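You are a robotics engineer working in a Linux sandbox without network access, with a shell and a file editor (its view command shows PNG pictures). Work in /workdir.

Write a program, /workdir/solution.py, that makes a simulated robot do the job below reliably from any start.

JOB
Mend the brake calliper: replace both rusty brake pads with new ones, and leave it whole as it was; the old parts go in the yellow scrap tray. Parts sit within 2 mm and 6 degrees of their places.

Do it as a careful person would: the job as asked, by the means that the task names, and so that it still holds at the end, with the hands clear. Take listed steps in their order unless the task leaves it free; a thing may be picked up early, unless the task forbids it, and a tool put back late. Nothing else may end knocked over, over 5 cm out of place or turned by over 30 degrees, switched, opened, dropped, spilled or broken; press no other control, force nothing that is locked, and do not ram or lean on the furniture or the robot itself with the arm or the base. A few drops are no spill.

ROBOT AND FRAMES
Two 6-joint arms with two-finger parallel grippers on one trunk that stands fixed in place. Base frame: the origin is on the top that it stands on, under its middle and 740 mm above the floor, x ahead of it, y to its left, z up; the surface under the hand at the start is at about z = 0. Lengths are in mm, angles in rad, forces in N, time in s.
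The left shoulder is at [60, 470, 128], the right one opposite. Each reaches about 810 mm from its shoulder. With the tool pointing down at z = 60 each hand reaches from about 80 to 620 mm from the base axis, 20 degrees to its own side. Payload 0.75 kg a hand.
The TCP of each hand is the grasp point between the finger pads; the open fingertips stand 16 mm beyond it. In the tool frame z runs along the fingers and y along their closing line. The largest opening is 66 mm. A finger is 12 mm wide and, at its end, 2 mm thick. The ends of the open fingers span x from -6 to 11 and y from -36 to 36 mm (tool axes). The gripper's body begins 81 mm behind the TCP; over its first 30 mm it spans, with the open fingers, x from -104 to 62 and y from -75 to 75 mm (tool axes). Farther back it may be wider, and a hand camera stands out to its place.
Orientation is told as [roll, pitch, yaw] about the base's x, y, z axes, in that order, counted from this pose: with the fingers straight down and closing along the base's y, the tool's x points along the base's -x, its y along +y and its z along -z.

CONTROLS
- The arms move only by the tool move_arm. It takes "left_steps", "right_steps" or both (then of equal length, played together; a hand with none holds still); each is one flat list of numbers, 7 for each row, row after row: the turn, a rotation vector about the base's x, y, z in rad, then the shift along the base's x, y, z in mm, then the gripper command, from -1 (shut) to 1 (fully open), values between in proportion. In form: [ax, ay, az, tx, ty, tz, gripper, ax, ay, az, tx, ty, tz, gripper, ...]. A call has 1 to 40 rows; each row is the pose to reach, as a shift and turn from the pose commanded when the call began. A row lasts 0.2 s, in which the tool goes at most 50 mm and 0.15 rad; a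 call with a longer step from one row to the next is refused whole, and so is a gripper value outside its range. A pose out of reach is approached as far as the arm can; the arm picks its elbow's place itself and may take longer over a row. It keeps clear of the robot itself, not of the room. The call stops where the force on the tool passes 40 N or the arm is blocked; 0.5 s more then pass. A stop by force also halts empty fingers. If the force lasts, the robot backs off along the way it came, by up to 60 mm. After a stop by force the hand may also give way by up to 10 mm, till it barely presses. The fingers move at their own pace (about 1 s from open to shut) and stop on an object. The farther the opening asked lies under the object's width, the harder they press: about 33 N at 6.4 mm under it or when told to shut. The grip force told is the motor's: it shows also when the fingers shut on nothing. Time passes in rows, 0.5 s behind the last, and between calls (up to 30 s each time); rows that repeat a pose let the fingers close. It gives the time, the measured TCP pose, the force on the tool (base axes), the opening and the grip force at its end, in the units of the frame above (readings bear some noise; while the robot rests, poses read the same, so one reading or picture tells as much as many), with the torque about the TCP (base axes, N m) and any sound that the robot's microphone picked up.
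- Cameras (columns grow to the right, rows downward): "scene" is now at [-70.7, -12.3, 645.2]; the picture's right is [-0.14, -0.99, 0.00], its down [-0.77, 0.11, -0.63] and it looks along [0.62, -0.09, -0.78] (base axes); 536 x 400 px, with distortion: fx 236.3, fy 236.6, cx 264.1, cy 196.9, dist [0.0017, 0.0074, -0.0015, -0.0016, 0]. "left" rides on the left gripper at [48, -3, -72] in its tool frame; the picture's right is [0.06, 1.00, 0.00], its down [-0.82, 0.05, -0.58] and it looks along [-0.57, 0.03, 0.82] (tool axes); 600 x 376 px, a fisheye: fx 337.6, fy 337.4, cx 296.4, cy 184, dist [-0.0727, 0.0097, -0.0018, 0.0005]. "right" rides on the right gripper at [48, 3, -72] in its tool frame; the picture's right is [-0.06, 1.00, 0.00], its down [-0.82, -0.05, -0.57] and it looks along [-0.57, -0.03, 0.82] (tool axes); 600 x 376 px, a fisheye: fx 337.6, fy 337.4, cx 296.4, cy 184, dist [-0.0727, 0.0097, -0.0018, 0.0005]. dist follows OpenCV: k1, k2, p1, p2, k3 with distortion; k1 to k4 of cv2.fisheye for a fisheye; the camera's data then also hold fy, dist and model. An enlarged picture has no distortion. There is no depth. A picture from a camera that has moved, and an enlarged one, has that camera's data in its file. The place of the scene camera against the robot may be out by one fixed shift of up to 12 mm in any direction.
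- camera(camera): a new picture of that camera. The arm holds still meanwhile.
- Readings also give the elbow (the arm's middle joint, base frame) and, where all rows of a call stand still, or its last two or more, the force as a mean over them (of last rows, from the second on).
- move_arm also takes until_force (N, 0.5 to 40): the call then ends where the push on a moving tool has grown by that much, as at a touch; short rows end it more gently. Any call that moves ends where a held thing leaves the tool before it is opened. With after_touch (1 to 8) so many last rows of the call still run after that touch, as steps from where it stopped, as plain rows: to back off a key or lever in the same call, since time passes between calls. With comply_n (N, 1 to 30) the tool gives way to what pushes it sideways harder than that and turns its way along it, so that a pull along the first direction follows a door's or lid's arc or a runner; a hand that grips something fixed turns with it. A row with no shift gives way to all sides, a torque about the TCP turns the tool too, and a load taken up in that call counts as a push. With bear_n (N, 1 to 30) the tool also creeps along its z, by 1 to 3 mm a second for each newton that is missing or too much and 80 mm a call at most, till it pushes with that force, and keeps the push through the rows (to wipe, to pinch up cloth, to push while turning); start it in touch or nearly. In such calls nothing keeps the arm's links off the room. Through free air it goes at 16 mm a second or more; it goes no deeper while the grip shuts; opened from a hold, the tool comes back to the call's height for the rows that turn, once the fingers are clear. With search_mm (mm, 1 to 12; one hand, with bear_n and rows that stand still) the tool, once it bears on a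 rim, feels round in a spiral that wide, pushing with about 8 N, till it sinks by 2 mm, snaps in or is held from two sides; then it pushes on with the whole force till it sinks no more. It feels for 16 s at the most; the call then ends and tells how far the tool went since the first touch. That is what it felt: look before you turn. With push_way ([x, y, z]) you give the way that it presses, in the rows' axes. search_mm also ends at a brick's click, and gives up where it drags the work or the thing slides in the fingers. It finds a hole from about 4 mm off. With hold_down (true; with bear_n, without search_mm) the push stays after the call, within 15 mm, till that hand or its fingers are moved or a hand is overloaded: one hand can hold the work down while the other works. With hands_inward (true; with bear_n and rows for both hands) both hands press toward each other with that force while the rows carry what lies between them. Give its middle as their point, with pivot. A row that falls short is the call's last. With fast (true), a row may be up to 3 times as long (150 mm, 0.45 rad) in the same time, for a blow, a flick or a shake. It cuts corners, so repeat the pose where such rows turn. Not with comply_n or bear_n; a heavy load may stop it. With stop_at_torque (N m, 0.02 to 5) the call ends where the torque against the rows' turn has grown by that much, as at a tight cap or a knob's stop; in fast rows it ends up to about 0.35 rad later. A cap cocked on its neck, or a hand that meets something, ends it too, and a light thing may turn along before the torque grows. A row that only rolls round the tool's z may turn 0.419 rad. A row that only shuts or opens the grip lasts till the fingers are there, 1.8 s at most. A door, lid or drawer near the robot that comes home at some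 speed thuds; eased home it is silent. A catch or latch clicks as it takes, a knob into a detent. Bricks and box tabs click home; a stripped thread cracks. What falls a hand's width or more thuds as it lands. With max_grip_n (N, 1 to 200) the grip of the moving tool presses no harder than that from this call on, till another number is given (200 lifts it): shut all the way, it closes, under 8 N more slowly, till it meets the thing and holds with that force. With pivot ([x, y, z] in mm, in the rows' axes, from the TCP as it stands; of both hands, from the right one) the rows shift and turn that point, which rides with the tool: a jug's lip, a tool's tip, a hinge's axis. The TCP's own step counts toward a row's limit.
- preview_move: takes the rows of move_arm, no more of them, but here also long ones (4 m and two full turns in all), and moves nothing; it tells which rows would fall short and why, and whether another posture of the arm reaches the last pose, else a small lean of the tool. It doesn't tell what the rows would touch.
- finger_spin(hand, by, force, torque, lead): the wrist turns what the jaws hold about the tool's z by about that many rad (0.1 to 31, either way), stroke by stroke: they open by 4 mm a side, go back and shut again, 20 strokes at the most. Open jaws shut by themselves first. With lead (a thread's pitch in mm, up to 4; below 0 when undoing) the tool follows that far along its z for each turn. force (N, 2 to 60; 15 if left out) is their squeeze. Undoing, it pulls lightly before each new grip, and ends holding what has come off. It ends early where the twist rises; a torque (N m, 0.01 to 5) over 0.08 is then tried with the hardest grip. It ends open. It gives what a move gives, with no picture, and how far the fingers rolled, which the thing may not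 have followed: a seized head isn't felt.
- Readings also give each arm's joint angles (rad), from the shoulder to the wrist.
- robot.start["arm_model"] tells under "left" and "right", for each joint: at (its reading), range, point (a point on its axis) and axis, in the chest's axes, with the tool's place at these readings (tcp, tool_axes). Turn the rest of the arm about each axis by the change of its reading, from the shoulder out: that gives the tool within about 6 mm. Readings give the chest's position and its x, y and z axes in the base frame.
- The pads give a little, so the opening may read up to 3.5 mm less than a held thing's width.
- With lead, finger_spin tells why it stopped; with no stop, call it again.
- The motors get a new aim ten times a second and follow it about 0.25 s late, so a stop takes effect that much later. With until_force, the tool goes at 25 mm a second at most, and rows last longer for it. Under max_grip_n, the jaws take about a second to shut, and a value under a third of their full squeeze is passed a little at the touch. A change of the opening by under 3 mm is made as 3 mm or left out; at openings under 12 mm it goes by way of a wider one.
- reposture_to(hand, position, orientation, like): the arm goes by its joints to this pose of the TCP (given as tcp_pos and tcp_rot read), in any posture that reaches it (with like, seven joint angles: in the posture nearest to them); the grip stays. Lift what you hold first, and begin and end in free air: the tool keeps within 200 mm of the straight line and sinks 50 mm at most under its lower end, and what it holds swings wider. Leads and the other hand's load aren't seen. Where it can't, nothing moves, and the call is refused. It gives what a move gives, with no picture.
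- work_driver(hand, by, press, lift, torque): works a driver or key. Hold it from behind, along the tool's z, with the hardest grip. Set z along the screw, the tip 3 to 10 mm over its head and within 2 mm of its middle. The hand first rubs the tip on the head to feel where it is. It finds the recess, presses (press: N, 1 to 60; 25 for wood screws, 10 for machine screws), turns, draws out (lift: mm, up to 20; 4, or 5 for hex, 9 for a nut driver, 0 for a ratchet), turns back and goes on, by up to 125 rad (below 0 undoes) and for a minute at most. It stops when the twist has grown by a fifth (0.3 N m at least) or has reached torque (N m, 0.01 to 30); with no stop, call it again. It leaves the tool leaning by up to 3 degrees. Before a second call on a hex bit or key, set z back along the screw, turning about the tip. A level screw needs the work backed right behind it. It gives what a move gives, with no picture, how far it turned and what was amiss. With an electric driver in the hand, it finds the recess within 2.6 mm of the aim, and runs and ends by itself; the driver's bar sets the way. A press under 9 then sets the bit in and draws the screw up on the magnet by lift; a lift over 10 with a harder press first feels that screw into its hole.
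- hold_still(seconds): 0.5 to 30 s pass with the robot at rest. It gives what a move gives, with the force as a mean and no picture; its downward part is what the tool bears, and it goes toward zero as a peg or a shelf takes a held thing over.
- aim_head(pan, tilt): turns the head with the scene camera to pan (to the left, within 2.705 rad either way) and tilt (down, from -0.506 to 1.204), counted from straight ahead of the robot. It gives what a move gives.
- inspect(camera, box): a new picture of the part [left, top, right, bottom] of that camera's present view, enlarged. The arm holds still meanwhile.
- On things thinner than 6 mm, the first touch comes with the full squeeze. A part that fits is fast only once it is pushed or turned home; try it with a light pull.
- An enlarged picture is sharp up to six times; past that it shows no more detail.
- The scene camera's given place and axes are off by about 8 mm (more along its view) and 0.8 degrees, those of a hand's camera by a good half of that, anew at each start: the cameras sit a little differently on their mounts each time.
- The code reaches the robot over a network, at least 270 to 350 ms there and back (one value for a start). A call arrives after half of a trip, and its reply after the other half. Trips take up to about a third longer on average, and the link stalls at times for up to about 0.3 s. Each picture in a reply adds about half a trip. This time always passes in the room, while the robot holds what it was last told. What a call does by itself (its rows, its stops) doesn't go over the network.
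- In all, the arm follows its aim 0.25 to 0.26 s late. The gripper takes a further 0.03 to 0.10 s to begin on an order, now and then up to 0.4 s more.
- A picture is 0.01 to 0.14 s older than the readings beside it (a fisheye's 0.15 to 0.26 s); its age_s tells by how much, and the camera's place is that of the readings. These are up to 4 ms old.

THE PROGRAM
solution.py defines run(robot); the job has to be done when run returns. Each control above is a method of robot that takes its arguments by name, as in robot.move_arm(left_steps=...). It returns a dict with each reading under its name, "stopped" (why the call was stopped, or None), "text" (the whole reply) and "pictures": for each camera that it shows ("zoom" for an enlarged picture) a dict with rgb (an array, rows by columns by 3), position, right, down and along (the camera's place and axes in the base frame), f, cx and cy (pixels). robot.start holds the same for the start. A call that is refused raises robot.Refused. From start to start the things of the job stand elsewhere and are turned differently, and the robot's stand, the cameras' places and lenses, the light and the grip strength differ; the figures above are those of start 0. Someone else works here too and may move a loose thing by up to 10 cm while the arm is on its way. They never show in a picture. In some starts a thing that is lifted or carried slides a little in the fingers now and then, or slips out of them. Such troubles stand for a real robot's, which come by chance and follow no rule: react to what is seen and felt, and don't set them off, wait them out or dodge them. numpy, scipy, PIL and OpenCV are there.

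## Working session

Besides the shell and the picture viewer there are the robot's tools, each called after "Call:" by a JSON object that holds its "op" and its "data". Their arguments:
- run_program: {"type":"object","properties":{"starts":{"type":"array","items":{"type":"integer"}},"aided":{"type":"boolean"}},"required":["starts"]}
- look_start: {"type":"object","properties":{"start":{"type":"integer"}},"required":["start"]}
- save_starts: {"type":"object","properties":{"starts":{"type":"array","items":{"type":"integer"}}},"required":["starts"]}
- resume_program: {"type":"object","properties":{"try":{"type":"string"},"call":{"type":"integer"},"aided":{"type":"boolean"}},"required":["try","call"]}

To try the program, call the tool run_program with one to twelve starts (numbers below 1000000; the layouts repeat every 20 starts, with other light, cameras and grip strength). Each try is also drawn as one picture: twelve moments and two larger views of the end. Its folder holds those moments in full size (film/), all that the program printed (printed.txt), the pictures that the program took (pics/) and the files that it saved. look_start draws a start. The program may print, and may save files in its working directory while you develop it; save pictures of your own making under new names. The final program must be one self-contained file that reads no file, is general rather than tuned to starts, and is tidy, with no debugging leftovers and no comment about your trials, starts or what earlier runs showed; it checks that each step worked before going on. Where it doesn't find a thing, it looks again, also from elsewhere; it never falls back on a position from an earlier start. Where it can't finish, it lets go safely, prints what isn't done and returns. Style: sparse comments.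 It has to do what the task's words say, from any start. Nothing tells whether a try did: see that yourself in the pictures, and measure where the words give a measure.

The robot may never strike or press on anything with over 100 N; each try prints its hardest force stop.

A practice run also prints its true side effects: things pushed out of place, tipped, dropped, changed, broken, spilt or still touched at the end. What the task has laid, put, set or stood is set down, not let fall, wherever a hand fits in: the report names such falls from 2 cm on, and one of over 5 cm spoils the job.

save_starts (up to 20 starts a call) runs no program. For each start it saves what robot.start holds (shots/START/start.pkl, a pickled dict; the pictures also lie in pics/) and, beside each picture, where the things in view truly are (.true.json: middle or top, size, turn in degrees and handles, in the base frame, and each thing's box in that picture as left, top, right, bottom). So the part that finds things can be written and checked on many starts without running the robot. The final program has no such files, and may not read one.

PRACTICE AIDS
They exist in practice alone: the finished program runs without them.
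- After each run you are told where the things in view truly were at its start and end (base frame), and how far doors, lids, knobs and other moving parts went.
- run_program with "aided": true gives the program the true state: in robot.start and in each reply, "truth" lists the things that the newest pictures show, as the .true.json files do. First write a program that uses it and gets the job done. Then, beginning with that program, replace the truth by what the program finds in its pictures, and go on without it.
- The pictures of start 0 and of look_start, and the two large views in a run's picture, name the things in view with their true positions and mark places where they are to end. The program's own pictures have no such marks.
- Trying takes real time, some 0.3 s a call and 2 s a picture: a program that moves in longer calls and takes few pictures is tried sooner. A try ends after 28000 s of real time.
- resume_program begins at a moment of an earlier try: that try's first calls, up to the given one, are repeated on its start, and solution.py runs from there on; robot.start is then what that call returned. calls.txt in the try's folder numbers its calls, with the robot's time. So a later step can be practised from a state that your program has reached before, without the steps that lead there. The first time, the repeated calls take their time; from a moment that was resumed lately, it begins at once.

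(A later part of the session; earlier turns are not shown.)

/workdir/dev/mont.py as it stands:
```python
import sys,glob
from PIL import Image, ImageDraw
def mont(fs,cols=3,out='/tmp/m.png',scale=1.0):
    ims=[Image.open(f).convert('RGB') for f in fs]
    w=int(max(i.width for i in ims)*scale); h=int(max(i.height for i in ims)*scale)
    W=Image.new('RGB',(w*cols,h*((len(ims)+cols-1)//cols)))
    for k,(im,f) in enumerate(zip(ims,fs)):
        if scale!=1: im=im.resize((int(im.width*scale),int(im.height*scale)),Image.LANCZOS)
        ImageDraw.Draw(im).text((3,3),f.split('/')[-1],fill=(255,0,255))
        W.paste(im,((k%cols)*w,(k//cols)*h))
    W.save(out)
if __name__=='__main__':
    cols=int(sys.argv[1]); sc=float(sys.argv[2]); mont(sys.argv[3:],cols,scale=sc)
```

View /tmp/m.png

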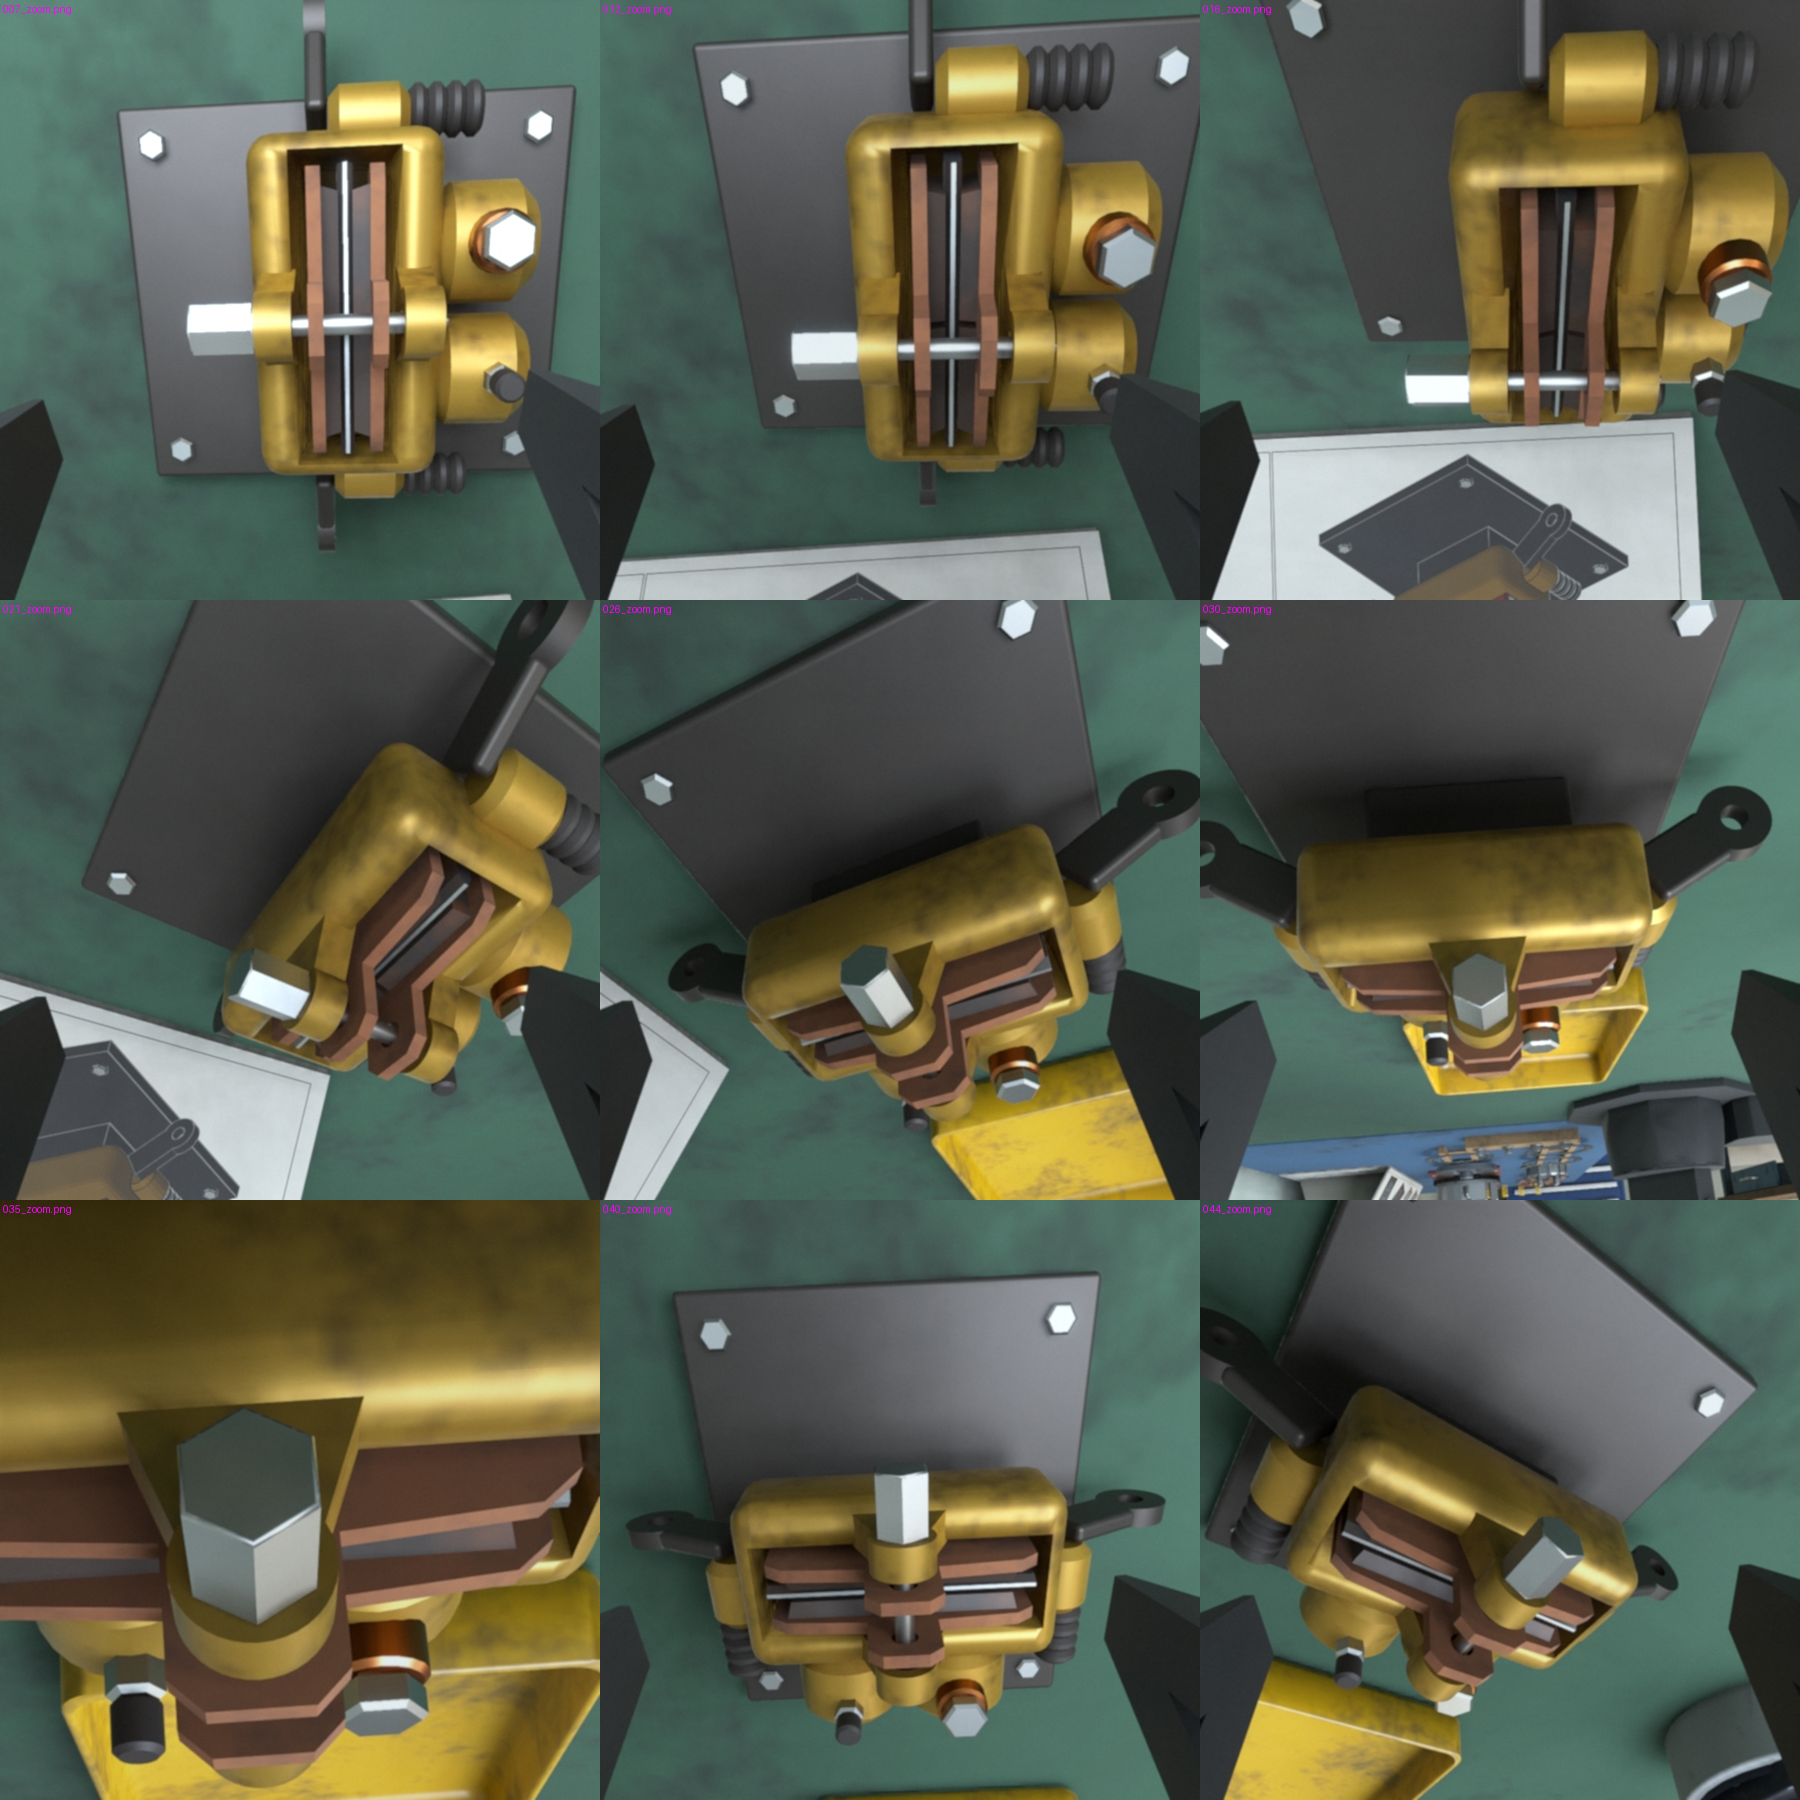

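```bash
cd /workdir; python3 dev/mont.py 3 1 $(ls runs/004_start0/pics/*zoom.png | sed -n '14,22p')
```

```text
(no output)
```

View /tmp/m.png

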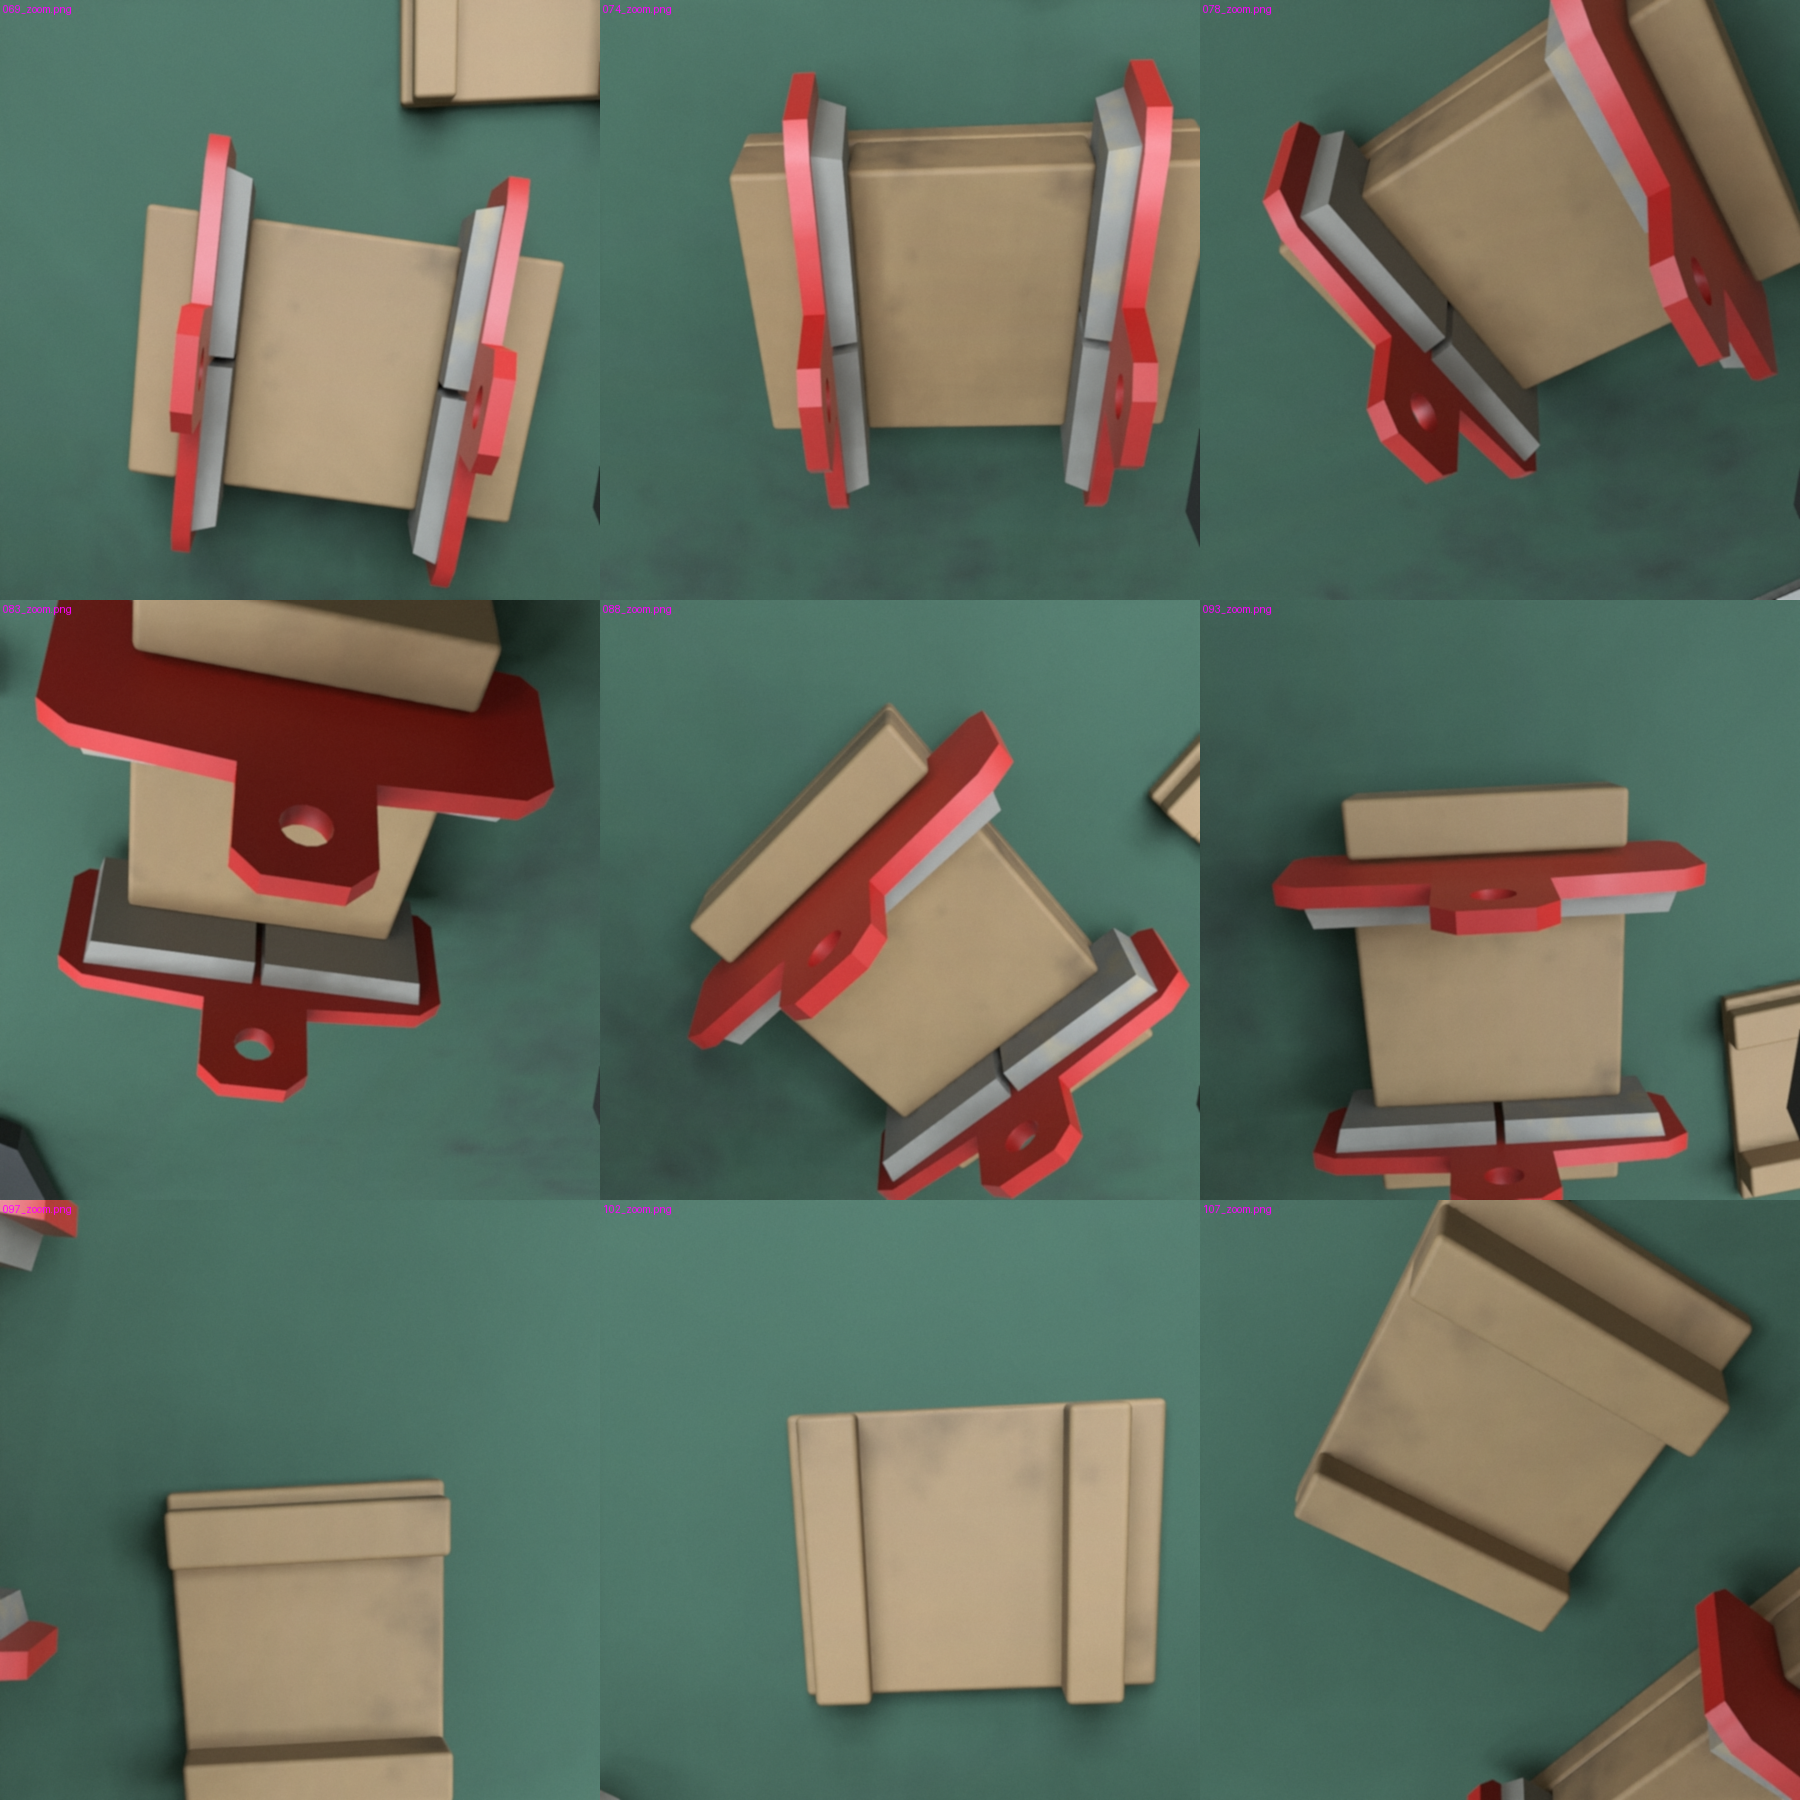

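```bash
cd /workdir; cat > dev/ba.py <<'EOF'
import json,numpy as np,cv2,pickle
from scipy.spatial.transform import Rotation as Rot
from scipy.optimize import least_squares
def load(run,n,kind='zoom'):
    j=json.load(open(f'runs/{run}/pics/{n:03d}_{kind}.json'))
    p={k:(np.array(v,float) if isinstance(v,list) else v) for k,v in j.items()}
    p['rgb']=cv2.imread(f'runs/{run}/pics/{n:03d}_{kind}.png')[...,::-1].copy()
    return p
def camR(p):
    R=np.array([p['right'],p['down'],p['along']]).T
    u,s,vt=np.linalg.svd(R); return u@vt
def ba(run,obs,origin,fixed={},wp=0.1,wr=20):
    ids=list(obs); cams={i:load(run,i) for i in ids}
    names=sorted({n for i in ids for n in obs[i]})
    X0={}
    for n in names:
        A=np.zeros((3,3));b=np.zeros(3)
        for i in ids:
            if n in obs[i]:
                p=cams[i];u,v=obs[i][n]
                d=camR(p)@np.array([(u-p['cx'])/p['f'],(v-p['cy'])/p['f'],1]);d/=np.linalg.norm(d)
                M=np.eye(3)-np.outer(d,d);A+=M;b+=M@(p['position']-origin)
        X0[n]=np.linalg.solve(A+1e-6*np.eye(3),b)
    def res(x,det=False):
        C=x[:6*len(ids)].reshape(-1,6);X=dict(zip(names,x[6*len(ids):].reshape(-1,3)));r=[]
        for k,i in enumerate(ids):
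            p=cams[i];R=Rot.from_rotvec(C[k,3:]).as_matrix()@camR(p);t=p['position']-origin+C[k,:3]
            for n,(u,v) in obs[i].items():
                q=R.T@(X[n]-t);e=[p['f']*q[0]/q[2]+p['cx']-u,p['f']*q[1]/q[2]+p['cy']-v];r+=e
                if det and np.hypot(*e)>2: print('bad',i,n,np.round(e,1))
            r+=list(C[k,:3]*wp)+list(C[k,3:]*wr*0.2)
        for f in fixed: r+=list(np.atleast_1d(f(X))*20)
        return np.array(r)
    x=np.r_[np.zeros(6*len(ids)),np.concatenate([X0[n] for n in names])]
    s=least_squares(res,x,loss='soft_l1');res(s.x,True)
    C=s.x[:6*len(ids)].reshape(-1,6);X=dict(zip(names,s.x[6*len(ids):].reshape(-1,3)))
    poses={}
    for k,i in enumerate(ids):
        T=np.eye(4);T[:3,:3]=Rot.from_rotvec(C[k,3:]).as_matrix()@camR(cams[i]);T[:3,3]=cams[i]['position']-origin+C[k,:3];poses[i]=T
        print(i,np.round(C[k,:3],1),np.round(np.degrees(C[k,3:]),2))
    for n in names: print(n,np.round(X[n],2))
    return poses,X
if __name__=='__main__':
    obs={7:dict(b1=(151,144),b2=(539,125),b3=(181,449),b4=(515,443),ban=(511,239),nip=(507,386),c1=(119,113),c2=(575,87),c3=(158,474),s1=(287,149),s2=(403,144)),
    12:dict(b1=(134,88),b2=(571,66),b3=(184,406),ban=(526,258),c1=(95,46),c3=(162,428),s1=(292,149),s2=(417,143)),
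    16:dict(b1=(105,17),b3=(190,326),ban=(541,303),nip=(510,404),c3=(169,340),s1=(299,189),s2=(438,185)),
    21:dict(b3=(120,284),c3=(83,285),s1=(430,245),s2=(521,299),nip=(444,484),l1=(326,314),h1=(237,385)),
    26:dict(b1=(417,20),b3=(57,191),c3=(5,163),ban=(417,492),s1=(444,331),nip=(315,524),l1=(333,340),h1=(262,394),h0=(272,346)),
    30:dict(b1=(494,20),b3=(10,51),ban=(341,446),nip=(237,462),l1=(326,336),l2=(229,343),h1=(282,402),h0=(278,353)),
    35:dict(ban=(386,517),nip=(138,551),l1=(363,196),l2=(117,213),h1=(252,342),h0=(244,209),h2=(257,423)),
    40:dict(b1=(461,118),b3=(114,135),b2=(428,469),b4=(171,481),c1=(498,74),c3=(75,94),ban=(364,520),nip=(248,536),h1=(301,272),h2=(304,343),l1=(346,313),l2=(252,317)),
    44:dict(b1=(510,203),c1=(555,186),nip=(147,479),l2=(276,313),h1=(365,358),h2=(326,399))}
    fixed=[lambda X:X['b1'][2]-X['b2'][2],lambda X:X['b1'][2]-X['b3'][2],lambda X:X['b1'][0]-X['b2'][0],lambda X:X['h1']-[0,-38.5,87.9]]
    poses,X=ba('004_start0',obs,np.array([245,-70,0.]),fixed)
    pickle.dump(poses,open('dev/poses_c.pkl','wb'))
EOF
python3 dev/ba.py
```

```text
bad 12 c3 [-0.  -2.6]
bad 21 l1 [ 0.8 -2.9]
bad 26 c3 [-0.5  2. ]
bad 26 s1 [ 6.9 -0.1]
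bad 26 h1 [  0.6 -11.8]
bad 30 h0 [ 1.  -4.1]
bad 40 ban [0.6 2.6]
bad 44 l2 [-0.8  2.1]
bad 44 h1 [ 1.9 -0.7]
7 [ 5.8 -0.5  2.6] [-2.92  2.59  1.65]
12 [ 5.9 -2.2  0.6] [-3.51  2.13  1.01]
16 [ 8.4 -4.1 -2.3] [-3.87  0.65 -0.47]
21 [ 8.5 -9.2 -0.5] [-3.66  1.37  0.31]
26 [  6.4 -10.1  -1.6] [-3.33  2.07  1.6 ]
30 [ 3.1 -3.9 -1.9] [-1.21  2.2   2.72]
35 [ 3.  -0.7 -7.8] [-0.36  2.36  2.45]
40 [ 8.6 -9.8  1.6] [-3.07  2.28  1.11]
44 [ 11.  -10.2  -4.4] [-1.34  3.21  2.19]
b1 [-56.47 -64.35   6.9 ]
b2 [-56.47  68.69   6.9 ]
b3 [ 55.59 -64.22   6.9 ]
b4 [55.27 69.1   5.6 ]
ban [-19.16  45.87  73.51]
c1 [-68.03 -75.96   2.43]
c2 [-125.14  165.01 -265.63]
c3 [ 66.68 -75.95   3.43]
h0 [ -0.35 -33.67  71.49]
h1 [ -0.  -38.5  87.9]
h2 [ -0.1  -21.59  87.71]
l1 [-13.21 -20.51  62.12]
l2 [ 12.89 -20.73  62.11]
nip [18.88 47.24 75.39]
s1 [-43.94 -11.59  63.43]
s2 [-44.04  18.93  63.29]
```

```bash
cd /workdir; cat > dev/geo.py <<'EOF'
import numpy as np, cv2
from scipy.spatial import ConvexHull
from scipy.spatial.transform import Rotation as Rot

def frame(R=np.eye(3), p=(0, 0, 0)):
    T = np.eye(4); T[:3, :3] = R; T[:3, 3] = p
    return T
inv = np.linalg.inv
def apply(T, P): return np.asarray(P, float) @ T[:3, :3].T + T[:3, 3]
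def unit(v): return v / np.maximum(np.linalg.norm(v, axis=-1, keepdims=True), 1e-12)
def turn(v): return Rot.from_rotvec(v).as_matrix()

def prism(outline, axis, lo, hi):
    o = np.asarray(outline, float)
    return np.vstack([np.insert(o, axis, lo, 1), np.insert(o, axis, hi, 1)])
def box(x0, x1, y0, y1, z0, z1):
    return prism([(x0, y0), (x1, y0), (x1, y1), (x0, y1)], 2, z0, z1)
def ring(a, b, r, n=24, phase=0.0):
    t = phase + np.arange(n) * 2 * np.pi / n
    return np.c_[a + r * np.cos(t), b + r * np.sin(t)]
def lathe(a, b, axis, profile, n=24, phase=0.0):
    return np.vstack([np.insert(ring(a, b, r, n, phase), axis, h, 1) for h, r in profile])
def mirrored(half):
    h = np.asarray(half, float)
    return np.vstack([h, h * [-1, 1]])

class Body:
    def __init__(self, solids):
        self.solids, E = [], []
        for k, (points, paint, *flag) in enumerate(solids):
            hull = ConvexHull(points)
            planes = hull.equations[np.unique(hull.equations.round(4), axis=0, return_index=True)[1]]
            mid = (points.max(0) + points.min(0)) / 2
            self.solids.append((planes, paint, mid, np.linalg.norm(points - mid, axis=1).max()))
            if flag: continue
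            for f, (corners, beside) in enumerate(zip(hull.simplices, hull.neighbors)):
                for c, g in enumerate(beside):
                    n1, n2 = hull.equations[f, :3], hull.equations[g, :3]
                    if g > f and n1 @ n2 < 0.99999:
                        i, j = np.delete(corners, c)
                        E.append(np.r_[points[i], points[j], n1, n2, k, i, j])
        self.edges = np.array(E)

    def cast(self, eye, rays):
        far, paint, normal = np.full(len(rays), np.inf), np.zeros(len(rays), int), np.zeros((len(rays), 3))
        for planes, colour, mid, radius in self.solids:
            v = mid - eye
            near = np.flatnonzero(v @ v - (rays @ v) ** 2 < radius ** 2)
            if not len(near): continue
            slope = rays[near] @ planes[:, :3].T
            t = -(planes[:, :3] @ eye + planes[:, 3]) / np.where(np.abs(slope) < 1e-9, 1e-9, slope)
            entry = np.where(slope <= -1e-9, t, -np.inf)
            t_in, t_out = entry.max(1), np.where(slope > -1e-9, t, np.inf).min(1)
            hit = (t_in < t_out) & (t_in > 0) & (t_in < far[near])
            k = near[hit]
            far[k], paint[k], normal[k] = t_in[hit], colour, planes[entry[hit].argmax(1), :3]
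        return far, paint, normal

def cast(scene, rays):
    far, paint, normal = np.full(len(rays), 1e4), np.zeros(len(rays), int), np.zeros((len(rays), 3))
    for body, T in scene:
        R = T[:3, :3]
        t, c, n = body.cast(-R.T @ T[:3, 3], rays @ R)
        k = t < far
        far[k], paint[k], normal[k] = t[k], c[k], n[k] @ R.T
    return far, paint, normal

def project(pic, P):
    z = np.maximum(P[..., 2], 1e-3)
    x, y = P[..., 0] / z, P[..., 1] / z
    if pic.get('model') == 'fisheye':
        r = np.maximum(np.hypot(x, y), 1e-9); a = np.arctan(r)
        s = a * np.polyval(np.r_[pic['dist'][::-1], 1], a * a) / r
        x, y = x * s, y * s
    elif 'dist' in pic:
        k1, k2, p1, p2, k3 = pic['dist']; q = x * x + y * y
        s = 1 + q * (k1 + q * (k2 + q * k3))
        x, y = x * s + 2 * p1 * x * y + p2 * (q + 2 * x * x), y * s + p1 * (q + 2 * y * y) + 2 * p2 * x * y
    return np.stack([pic['cx'] + pic['f'] * x, pic['cy'] + pic.get('fy', pic['f']) * y], -1)

def outline(body, T, scene, step=1.5, gap=0.25):
    E = body.edges
    eye = inv(T)[:3, 3]
    f1, f2 = (np.sum(E[:, k:k + 3] * (eye - E[:, :3]), 1) > 0 for k in (6, 9))
    E = E[(f1 != f2) | (f1 & (np.sum(E[:, 6:9] * E[:, 9:12], 1) < 0.8))]
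    span = E[:, 3:6] - E[:, :3]
    ends = np.cumsum(np.linalg.norm(span, axis=1))
    at = np.arange(step / 2, ends[-1], step)
    k = np.searchsorted(ends, at)
    d = unit(span[k])
    P = E[k, 3:6] - d * (ends[k] - at)[:, None]
    Q, D = apply(T, P), d @ T[:3, :3].T
    side = unit(np.cross(Q, D))
    reach = np.linalg.norm(Q, axis=1)
    (t1, c1, n1), (t2, c2, n2) = (cast(scene, unit(Q + s * gap * side)) for s in (-1, 1))
    t0 = cast(scene, unit(Q))[0]
    ok = (t0 > reach - 0.05) & (np.minimum(t1, t2) > reach - 8*gap) & (np.minimum(t1,t2) < reach + 16*gap) & (Q[:, 2] > 10)
    ok &= (c1 != c2) | (np.abs(t1 - t2) > 4) | (np.sum(n1 * n2, 1) < 0.8)
    return dict(P=P[ok], d=d[ok], side=(side @ T[:3, :3])[ok], paints=np.c_[c1, c2][ok], src=E[k, 12:][ok].astype(int), frac=(1-(ends[k]-at)/np.linalg.norm(span[k],axis=1))[ok])

def sample(img, uv):
    return cv2.remap(img, uv[..., 0].astype(np.float32), uv[..., 1].astype(np.float32), cv2.INTER_LINEAR, borderMode=cv2.BORDER_REPLICATE)
EOF
cat > dev/model.py <<'EOF'
from geo import *
TABLE,IRON,GOLD,STEEL,RUST,RED,LINING,WOOD,BLACK,COPPER=range(10)
PAR=dict(px=62.5,py=74,pz=8,bx=52,by=62,bz=12,br=4.6,ox=47,oy=24,oz0=36,oz1=65,orad=6,sx=40.5,sy=14,l0=14,l1=23,lr=8,lw=12,lz=64,
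 qx=18,qz=50,qr=16,q1=44,q2=48,qr2=12,banx=18,bany=39.5,banz=74.5,banr=6.9,banz0=69.5,nipx=18,nipy=40,nipz=76,nipr=3.3,
 ex=53,ez=50,er=8,e0=-2,e1=15,dz=64,dx=38,dy=1,
 hl=16,h0=-38.5,hr=6.93,sr=2.5,tip=24.5,cone=4,tipr=1,pinz=81,pinx=0,
 w=38,wz0=4,wz1=25,wx0=34,wx1=34,wz2=29,wz3=32,ew=10,eh=51,ec=4,ecx=4,t=3.5,lw0=33,lz0=3,lz1=27,lt=4.5,wt=2,
 padyA=9.5,padyB=9.5,padz=40,tiltA=0.02,tiltB=0.02,padxA=0,padxB=0)
def rounded(hx,hy,z0,z1,r):
    pts=[]
    for el in np.radians([0,22.5,45,67.5,90]):
        for az in np.radians([0,22.5,45,67.5,90] if el<1.5 else [0]):
            pts.append((hx-r+r*np.cos(el)*np.cos(az),hy-r+r*np.cos(el)*np.sin(az),r*np.sin(el)-r))
    p=np.array(pts)
    return np.vstack([np.c_[p[:,0]*sx,p[:,1]*sy,z1+p[:,2] if up else z0-p[:,2]] for sx in(-1,1) for sy in(-1,1) for up in (0,1)])
def calliper(P):
    g=type('G',(),P)
    S=[(box(-g.px,g.px,-g.py,g.py,0,g.pz),IRON)]
    B=rounded(g.ox,g.oy,g.oz0,g.oz1,g.orad)
    for s in(-1,1):
        for t in(-1,1): S.append((lathe(s*g.bx,t*g.by,2,[(g.pz,g.br),(g.bz,g.br)],6),STEEL))
        W=B.copy(); W[:,1]=s*np.maximum(s*W[:,1],g.sy); S.append((W,GOLD))
        W=B.copy(); W[:,0]=s*np.maximum(s*W[:,0],g.sx); S.append((W,GOLD))
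        S.append((prism(ring(0,81,g.lr),1,s*g.l0,s*g.l1),GOLD))
        S.append((prism(mirrored([(g.lw,g.lz),(g.lr,81)]),1,s*g.l0,s*(g.l1-0.05)),GOLD))
        S.append((lathe(s*g.qx,g.qz,1,[(20,g.qr),(g.q1,g.qr),(g.q2,g.qr2)]),GOLD))
        S.append((lathe(s*g.ex,g.ez,1,[(g.e0-2,g.er-2),(g.e0,g.er),(g.e1,g.er),(g.e1+2,g.er-2)]),GOLD))
    S.append((lathe(-g.banx,g.bany,2,[(g.banz0,g.banr),(g.banz,g.banr)],6),STEEL))
    S.append((lathe(-g.banx,g.bany,2,[(60,8),(g.banz0,8)]),COPPER,0))
    S.append((lathe(g.nipx,g.nipy,2,[(68,g.nipr),(g.nipz,g.nipr)],12),IRON))
    S.append((box(-g.dx,g.dx,-g.dy,g.dy,36,g.dz),STEEL))
    S.append((box(-44,44,-20,20,38,40),IRON,0))
    return S
def pin(P):
    g=type('G',(),P)
    return [(lathe(0,0,1,[(g.h0,g.hr),(g.h0+g.hl,g.hr)],6,np.pi/2),STEEL),(lathe(0,0,1,[(g.h0+g.hl,g.sr),(g.tip-g.cone,g.sr),(g.tip,g.tipr)],12),STEEL)]
def pad(P,new):
    g=type('G',(),P); c=RED if new else RUST
    return [(prism(mirrored([(g.wx0,0),(g.w,g.wz0),(g.w,g.wz1),(g.wx1,g.wz2),(g.ew,g.wz3)]),1,0,g.t),c),
      (prism(mirrored([(g.ew,25),(g.ew,g.eh-g.ec),(g.ew-g.ecx,g.eh)]),1,0,g.t),c),
      (box(-g.lw0,g.lw0,g.t,g.t+(g.lt if new else g.wt),g.lz0,g.lz1),LINING)]
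def moved(S,T): return [(apply(T,s[0]),)+tuple(s[1:]) for s in S]
def whole(P):
    g=type('G',(),P)
    A=frame(turn([g.tiltA,0,0]),(g.padxA,-g.padyA,g.padz)); B=frame(turn([0,0,np.pi])@turn([g.tiltB,0,0]),(g.padxB,g.padyB,g.padz))
    return calliper(P)+moved(pin(P),frame(p=(g.pinx,0,g.pinz)))+moved(pad(P,0),A)+moved(pad(P,0),B)
EOF
cat > dev/calib.py <<'EOF'
import sys,pickle; sys.path.insert(0,'dev')
from model import *
from ba import load,camR
from scipy.optimize import least_squares
from scipy.sparse import lil_matrix
def find_edges(pic,T,o,rng):
    uv=project(pic,apply(T,o['P'])); n=unit(project(pic,apply(T,o['P']+0.1*o['side']))-uv)
    tg=unit(project(pic,apply(T,o['P']+0.1*o['d']))-uv); n2=np.c_[-tg[:,1],tg[:,0]]; n=n2*np.sign(np.sum(n*n2,1))[:,None]
    s=np.arange(-rng-1,rng+1.01,0.5)
    img=cv2.GaussianBlur(np.sqrt(pic['rgb'].astype(np.float32)/255),(0,0),0.8)
    prof=sum(sample(img,uv[:,None]+s[None,:,None]*n[:,None]+k*tg[:,None]) for k in(-2,0,2))/3
    g=np.linalg.norm(prof[:,2:]-prof[:,:-2],axis=2); s=s[1:-1]
    pk=(g[:,1:-1]>=g[:,:-2])&(g[:,1:-1]>g[:,2:])
    sc=np.where(pk,np.minimum(g[:,1:-1],0.06)*np.exp(-0.5*(s[1:-1]/(0.6*rng))**2),0); k=sc.argmax(1)+1; i=np.arange(len(k))
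    a,b,c=g[i,k-1],g[i,k],g[i,k+1]; off=s[k]+0.5*0.5*(a-c)/np.minimum(a-2*b+c,-1e-6)
    h,w=img.shape[:2]
    ok=(sc.max(1)>0)&(b>0.015)&(uv>3).all(1)&(uv<[w-4,h-4]).all(1)
    return uv+off[:,None]*n,n,ok
def draw(pic,scene,scale=1,step=0.6,bodies=None):
    im=cv2.resize(pic['rgb'],None,fx=scale,fy=scale,interpolation=cv2.INTER_CUBIC)
    for b,T in (bodies or scene):
        o=outline(b,T,scene,step)
        for u,v in (project(pic,apply(T,o['P']))+0.5)*scale-0.5:
            if 0<=u<im.shape[1]-1 and 0<=v<im.shape[0]-1: im[int(round(v)),int(round(u))]=(0,255,255)
    return im
def tile(ims,cols,out='/tmp/m.png'):
    h=max(i.shape[0] for i in ims);w=max(i.shape[1] for i in ims)
    W=np.zeros((h*((len(ims)+cols-1)//cols),w*cols,3),np.uint8)
    for k,i in enumerate(ims): W[(k//cols)*h:(k//cols)*h+i.shape[0],(k%cols)*w:(k%cols)*w+i.shape[1]]=i
    cv2.imwrite(out,W[...,::-1])
def joint(fn,P,free,pics,poses,rng,prior=0.3,P0=None,fixpose=False):
    P0=P0 or P
    body=Body(fn(P)); D=[]
    for k in pics:
        T=poses[k]; o=outline(body,T,[(body,T)],1.0); tgt,n,ok=find_edges(pics[k],T,o,rng)
        D.append((k,o['src'][ok],o['frac'][ok],tgt[ok],n[ok]))
    def verts(x):
        Q=dict(P); Q.update(zip(free,x)); S=fn(Q)
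        return np.vstack([s[0] for s in S]),np.cumsum([0]+[len(s[0]) for s in S])
    def res(x,c):
        V,st=verts(x); r=[]
        for j,(k,src,fr,tgt,n) in enumerate(D):
            X=V[st[src[:,0]]+src[:,1]]*(1-fr[:,None])+V[st[src[:,0]]+src[:,2]]*fr[:,None]
            T=poses[k]@frame(turn(c[j,3:]),c[j,:3])
            r.append(np.sum((project(pics[k],apply(T,X))-tgt)*n,1))
        return r
    x=np.array([P[f] for f in free],float); c=np.zeros((len(D),6)); x0=np.array([P0[f] for f in free],float)
    for it in range(5):
        r=res(x,c); rr=np.concatenate(r); st=np.cumsum([0]+[len(q) for q in r])
        J=np.zeros((len(rr),len(x)+c.size))
        for i in range(len(x)):
            y=x.copy(); y[i]+=1e-3; J[:,i]=(np.concatenate(res(y,c))-rr)/1e-3
        if not fixpose:
          for a in range(6):
            e=1e-3 if a<3 else 1e-5; d=c.copy(); d[:,a]+=e; q=(np.concatenate(res(x,d))-rr)/e
            for j in range(len(D)): J[st[j]:st[j+1],len(x)+6*j+a]=q[st[j]:st[j+1]]
        w=1/(1+(rr/(0.2*rng))**2)
        H=J.T@(J*w[:,None]); g=J.T@(w*rr)
        H[np.arange(len(x)),np.arange(len(x))]+=prior*10; g[:len(x)]+=prior*10*(x-x0); H+=np.eye(len(H))*1e-3
        dx=-np.linalg.solve(H,g); x+=dx[:len(x)]; c+=dx[len(x):].reshape(-1,6)
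    for j,(k,*_) in enumerate(D): poses[k]=poses[k]@frame(turn(c[j,3:]),c[j,:3])
    P=dict(P); P.update(zip(free,map(float,x)))
    print('rng',rng,'n',len(rr),'med',np.round(np.median(np.abs(rr)),2))
    return P
if __name__=='__main__':
    C=pickle.load(open('dev/poses_c.pkl','rb')); poses={}
    for k,T in C.items():
        T=T.copy(); T[:3,3]=(T[:3,3]-[-0.3,3.4,87.9])*0.93+[0,0,87.9]; poses[k]=inv(T)
    pics={k:load('004_start0',k) for k in poses}
    b=Body(whole(PAR))
    pickle.dump((PAR,poses),open('dev/cal0.pkl','wb'))
    tile([draw(pics[k],[(b,poses[k])],1.4) for k in (7,21,30,40)],2)
EOF
time python3 dev/calib.py
```

```text
real	0m1.289s
user	0m1.650s
sys	0m0.181s
```

View /tmp/m.png

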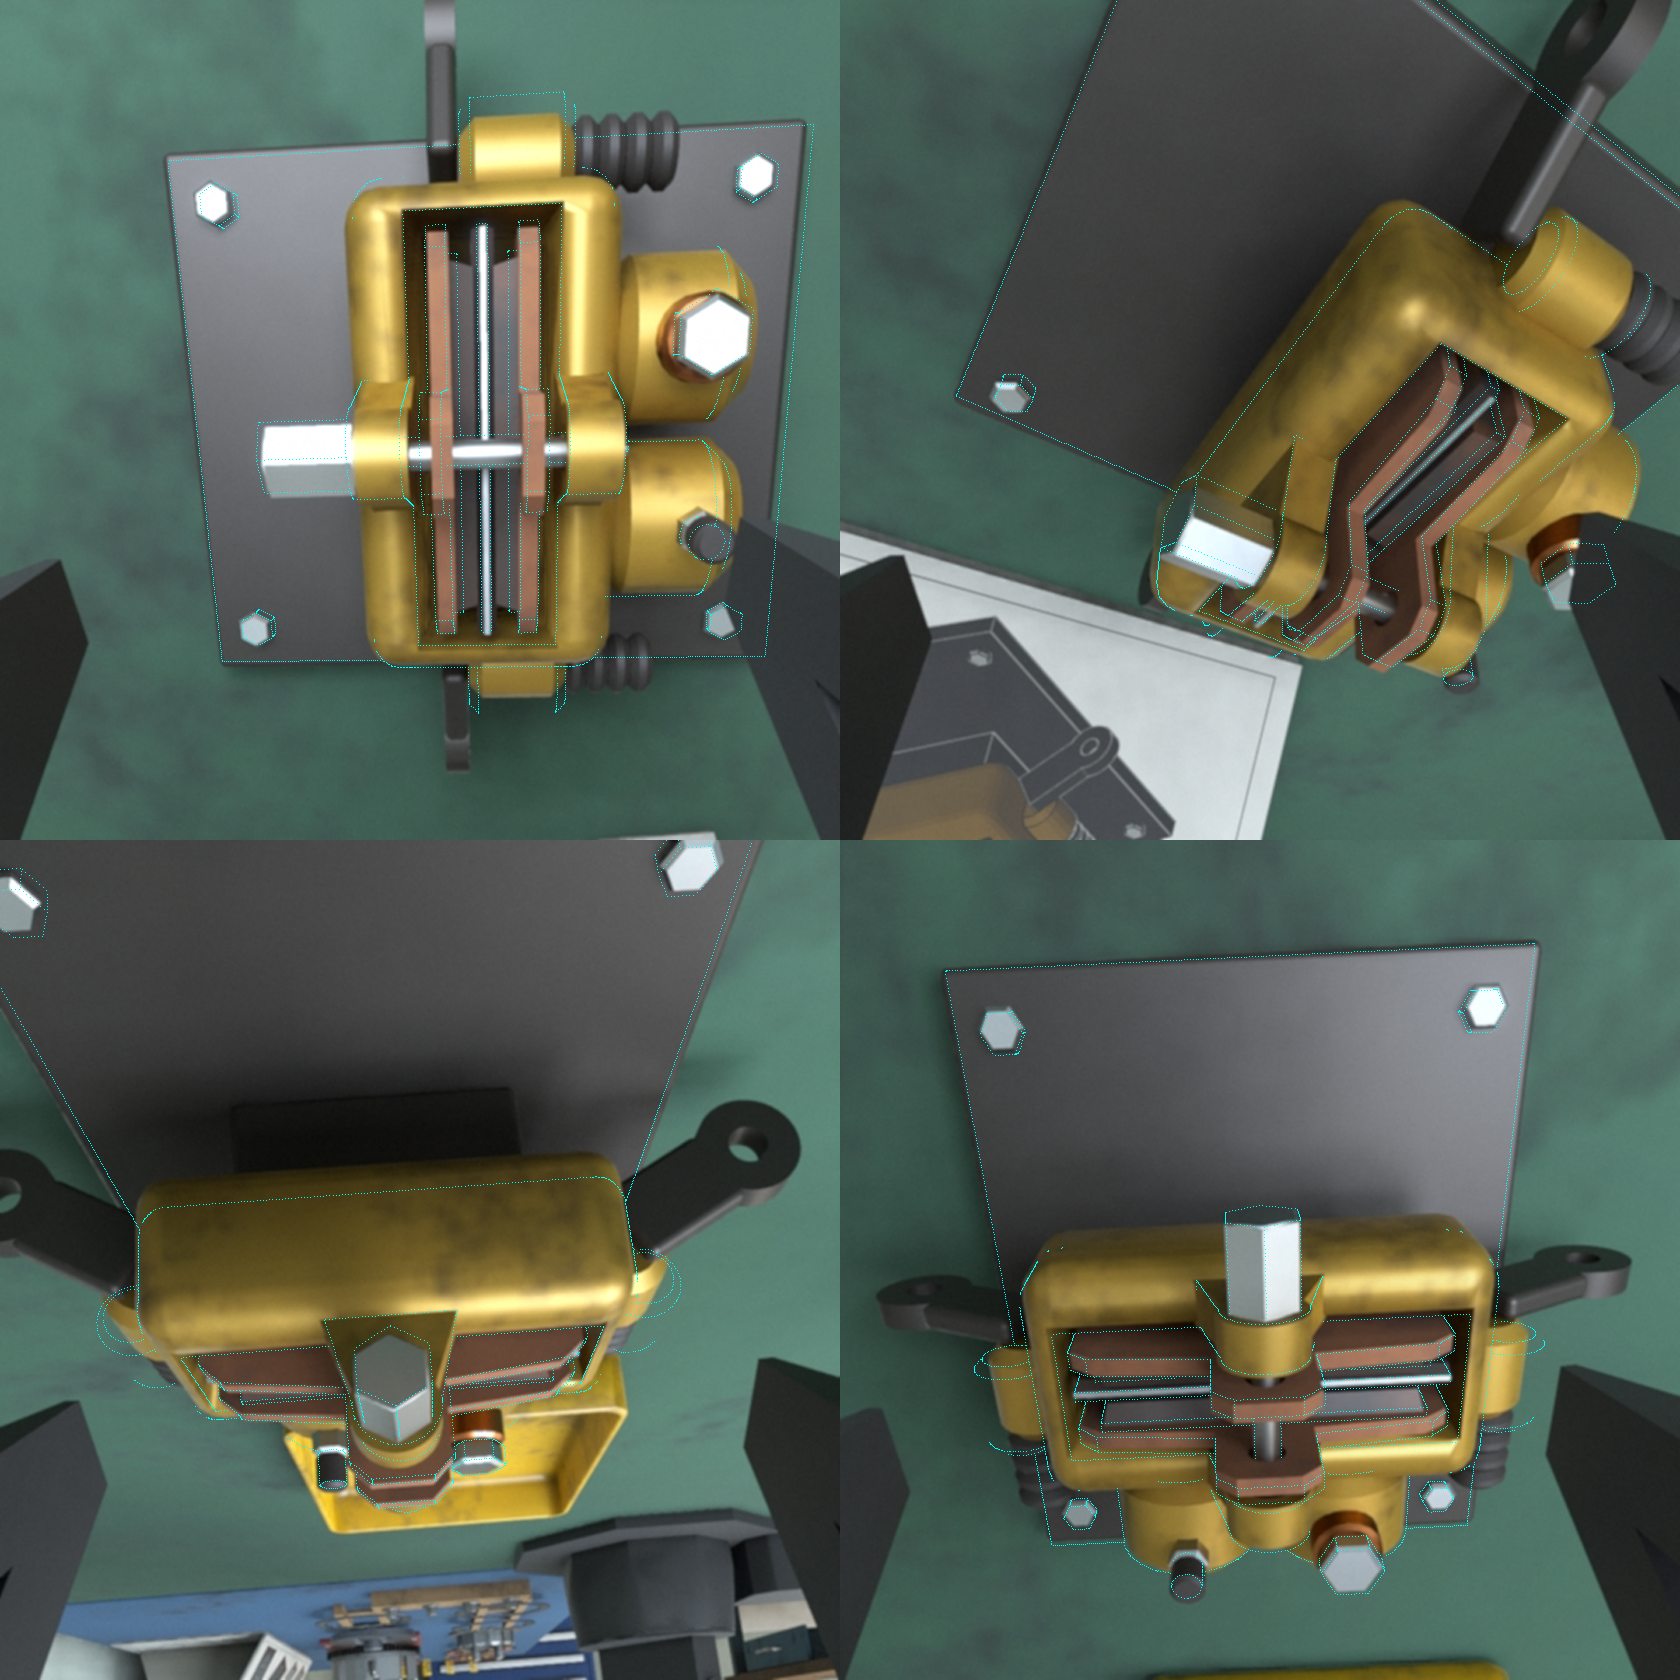

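```bash
cd /workdir; sed -i 's/(t0 > reach - 0.05) & (np.minimum(t1, t2) > reach - 8\*gap) & (np.minimum(t1,t2) < reach + 16\*gap)/(np.maximum(t1, t2) > reach - 4 * gap) \& (np.abs(np.minimum(t1, t2) - reach) < 16 * gap)/; /t0 = cast/d' dev/geo.py
cat > dev/calib1.py <<'EOF'
from calib import *
P,poses=pickle.load(open('dev/cal0.pkl','rb'))
P.update(oz0=31,ex=50,er=8,e0=-3,e1=15,br=4,wt=4.5,padyA=9.6,padyB=10,tiltA=-0.02,tiltB=0.0,nipz=78,h0=-38,hl=15,qr=16,lw0=31,px=62.5)
pics={k:load('004_start0',k) for k in poses}
free=[k for k in P if k not in('w','pinz','lt','cone','tipr','tip','lz0','wz0','wx0','padz')]
P0=dict(P)
for rng in (8,6,5,4,3): P=joint(whole,P,free,pics,poses,rng,P0=P0)
for k,ref in ((49,40),(54,12),(59,12),(63,7)):
    pics[k]=load('004_start0',k); r=pics[ref]
    Tr=frame(camR(r),r['position']); Tk=frame(camR(pics[k]),pics[k]['position'])
    D=inv(poses[ref])[:3,:3]@camR(r).T
    poses[k]=inv(frame(D@camR(pics[k]),pics[k]['position']+inv(poses[ref])[:3,3]-r['position']))
    for rng in (25,18,12,8,5,3): joint(whole,P,[],{k:pics[k]},poses,rng)
for rng in (4,3,3,2): P=joint(whole,P,free,pics,poses,rng,P0=P0,prior=0.1)
print({k:round(v,2) for k,v in P.items()})
pickle.dump((P,poses),open('dev/cal1.pkl','wb'))
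b=Body(whole(P))
tile([draw(pics[k],[(b,poses[k])],1.0) for k in (7,21,35,49,59,63)],3)
EOF
time PYTHONPATH=dev python3 dev/calib1.py | tail -32 | cut -c1-1500
```

```text
Traceback (most recent call last):
  File "/workdir/dev/calib1.py", line 1, in <module>
    from calib import *
  File "/workdir/dev/calib.py", line 2, in <module>
    from model import *
  File "/workdir/dev/model.py", line 1, in <module>
    from geo import *
  File "/workdir/dev/geo.py", line 1, in <module>
    import numpy as np, cv2
ModuleNotFoundError: No module named 'cv2'

real	0m0.094s
user	0m0.129s
sys	0m0.024s
```

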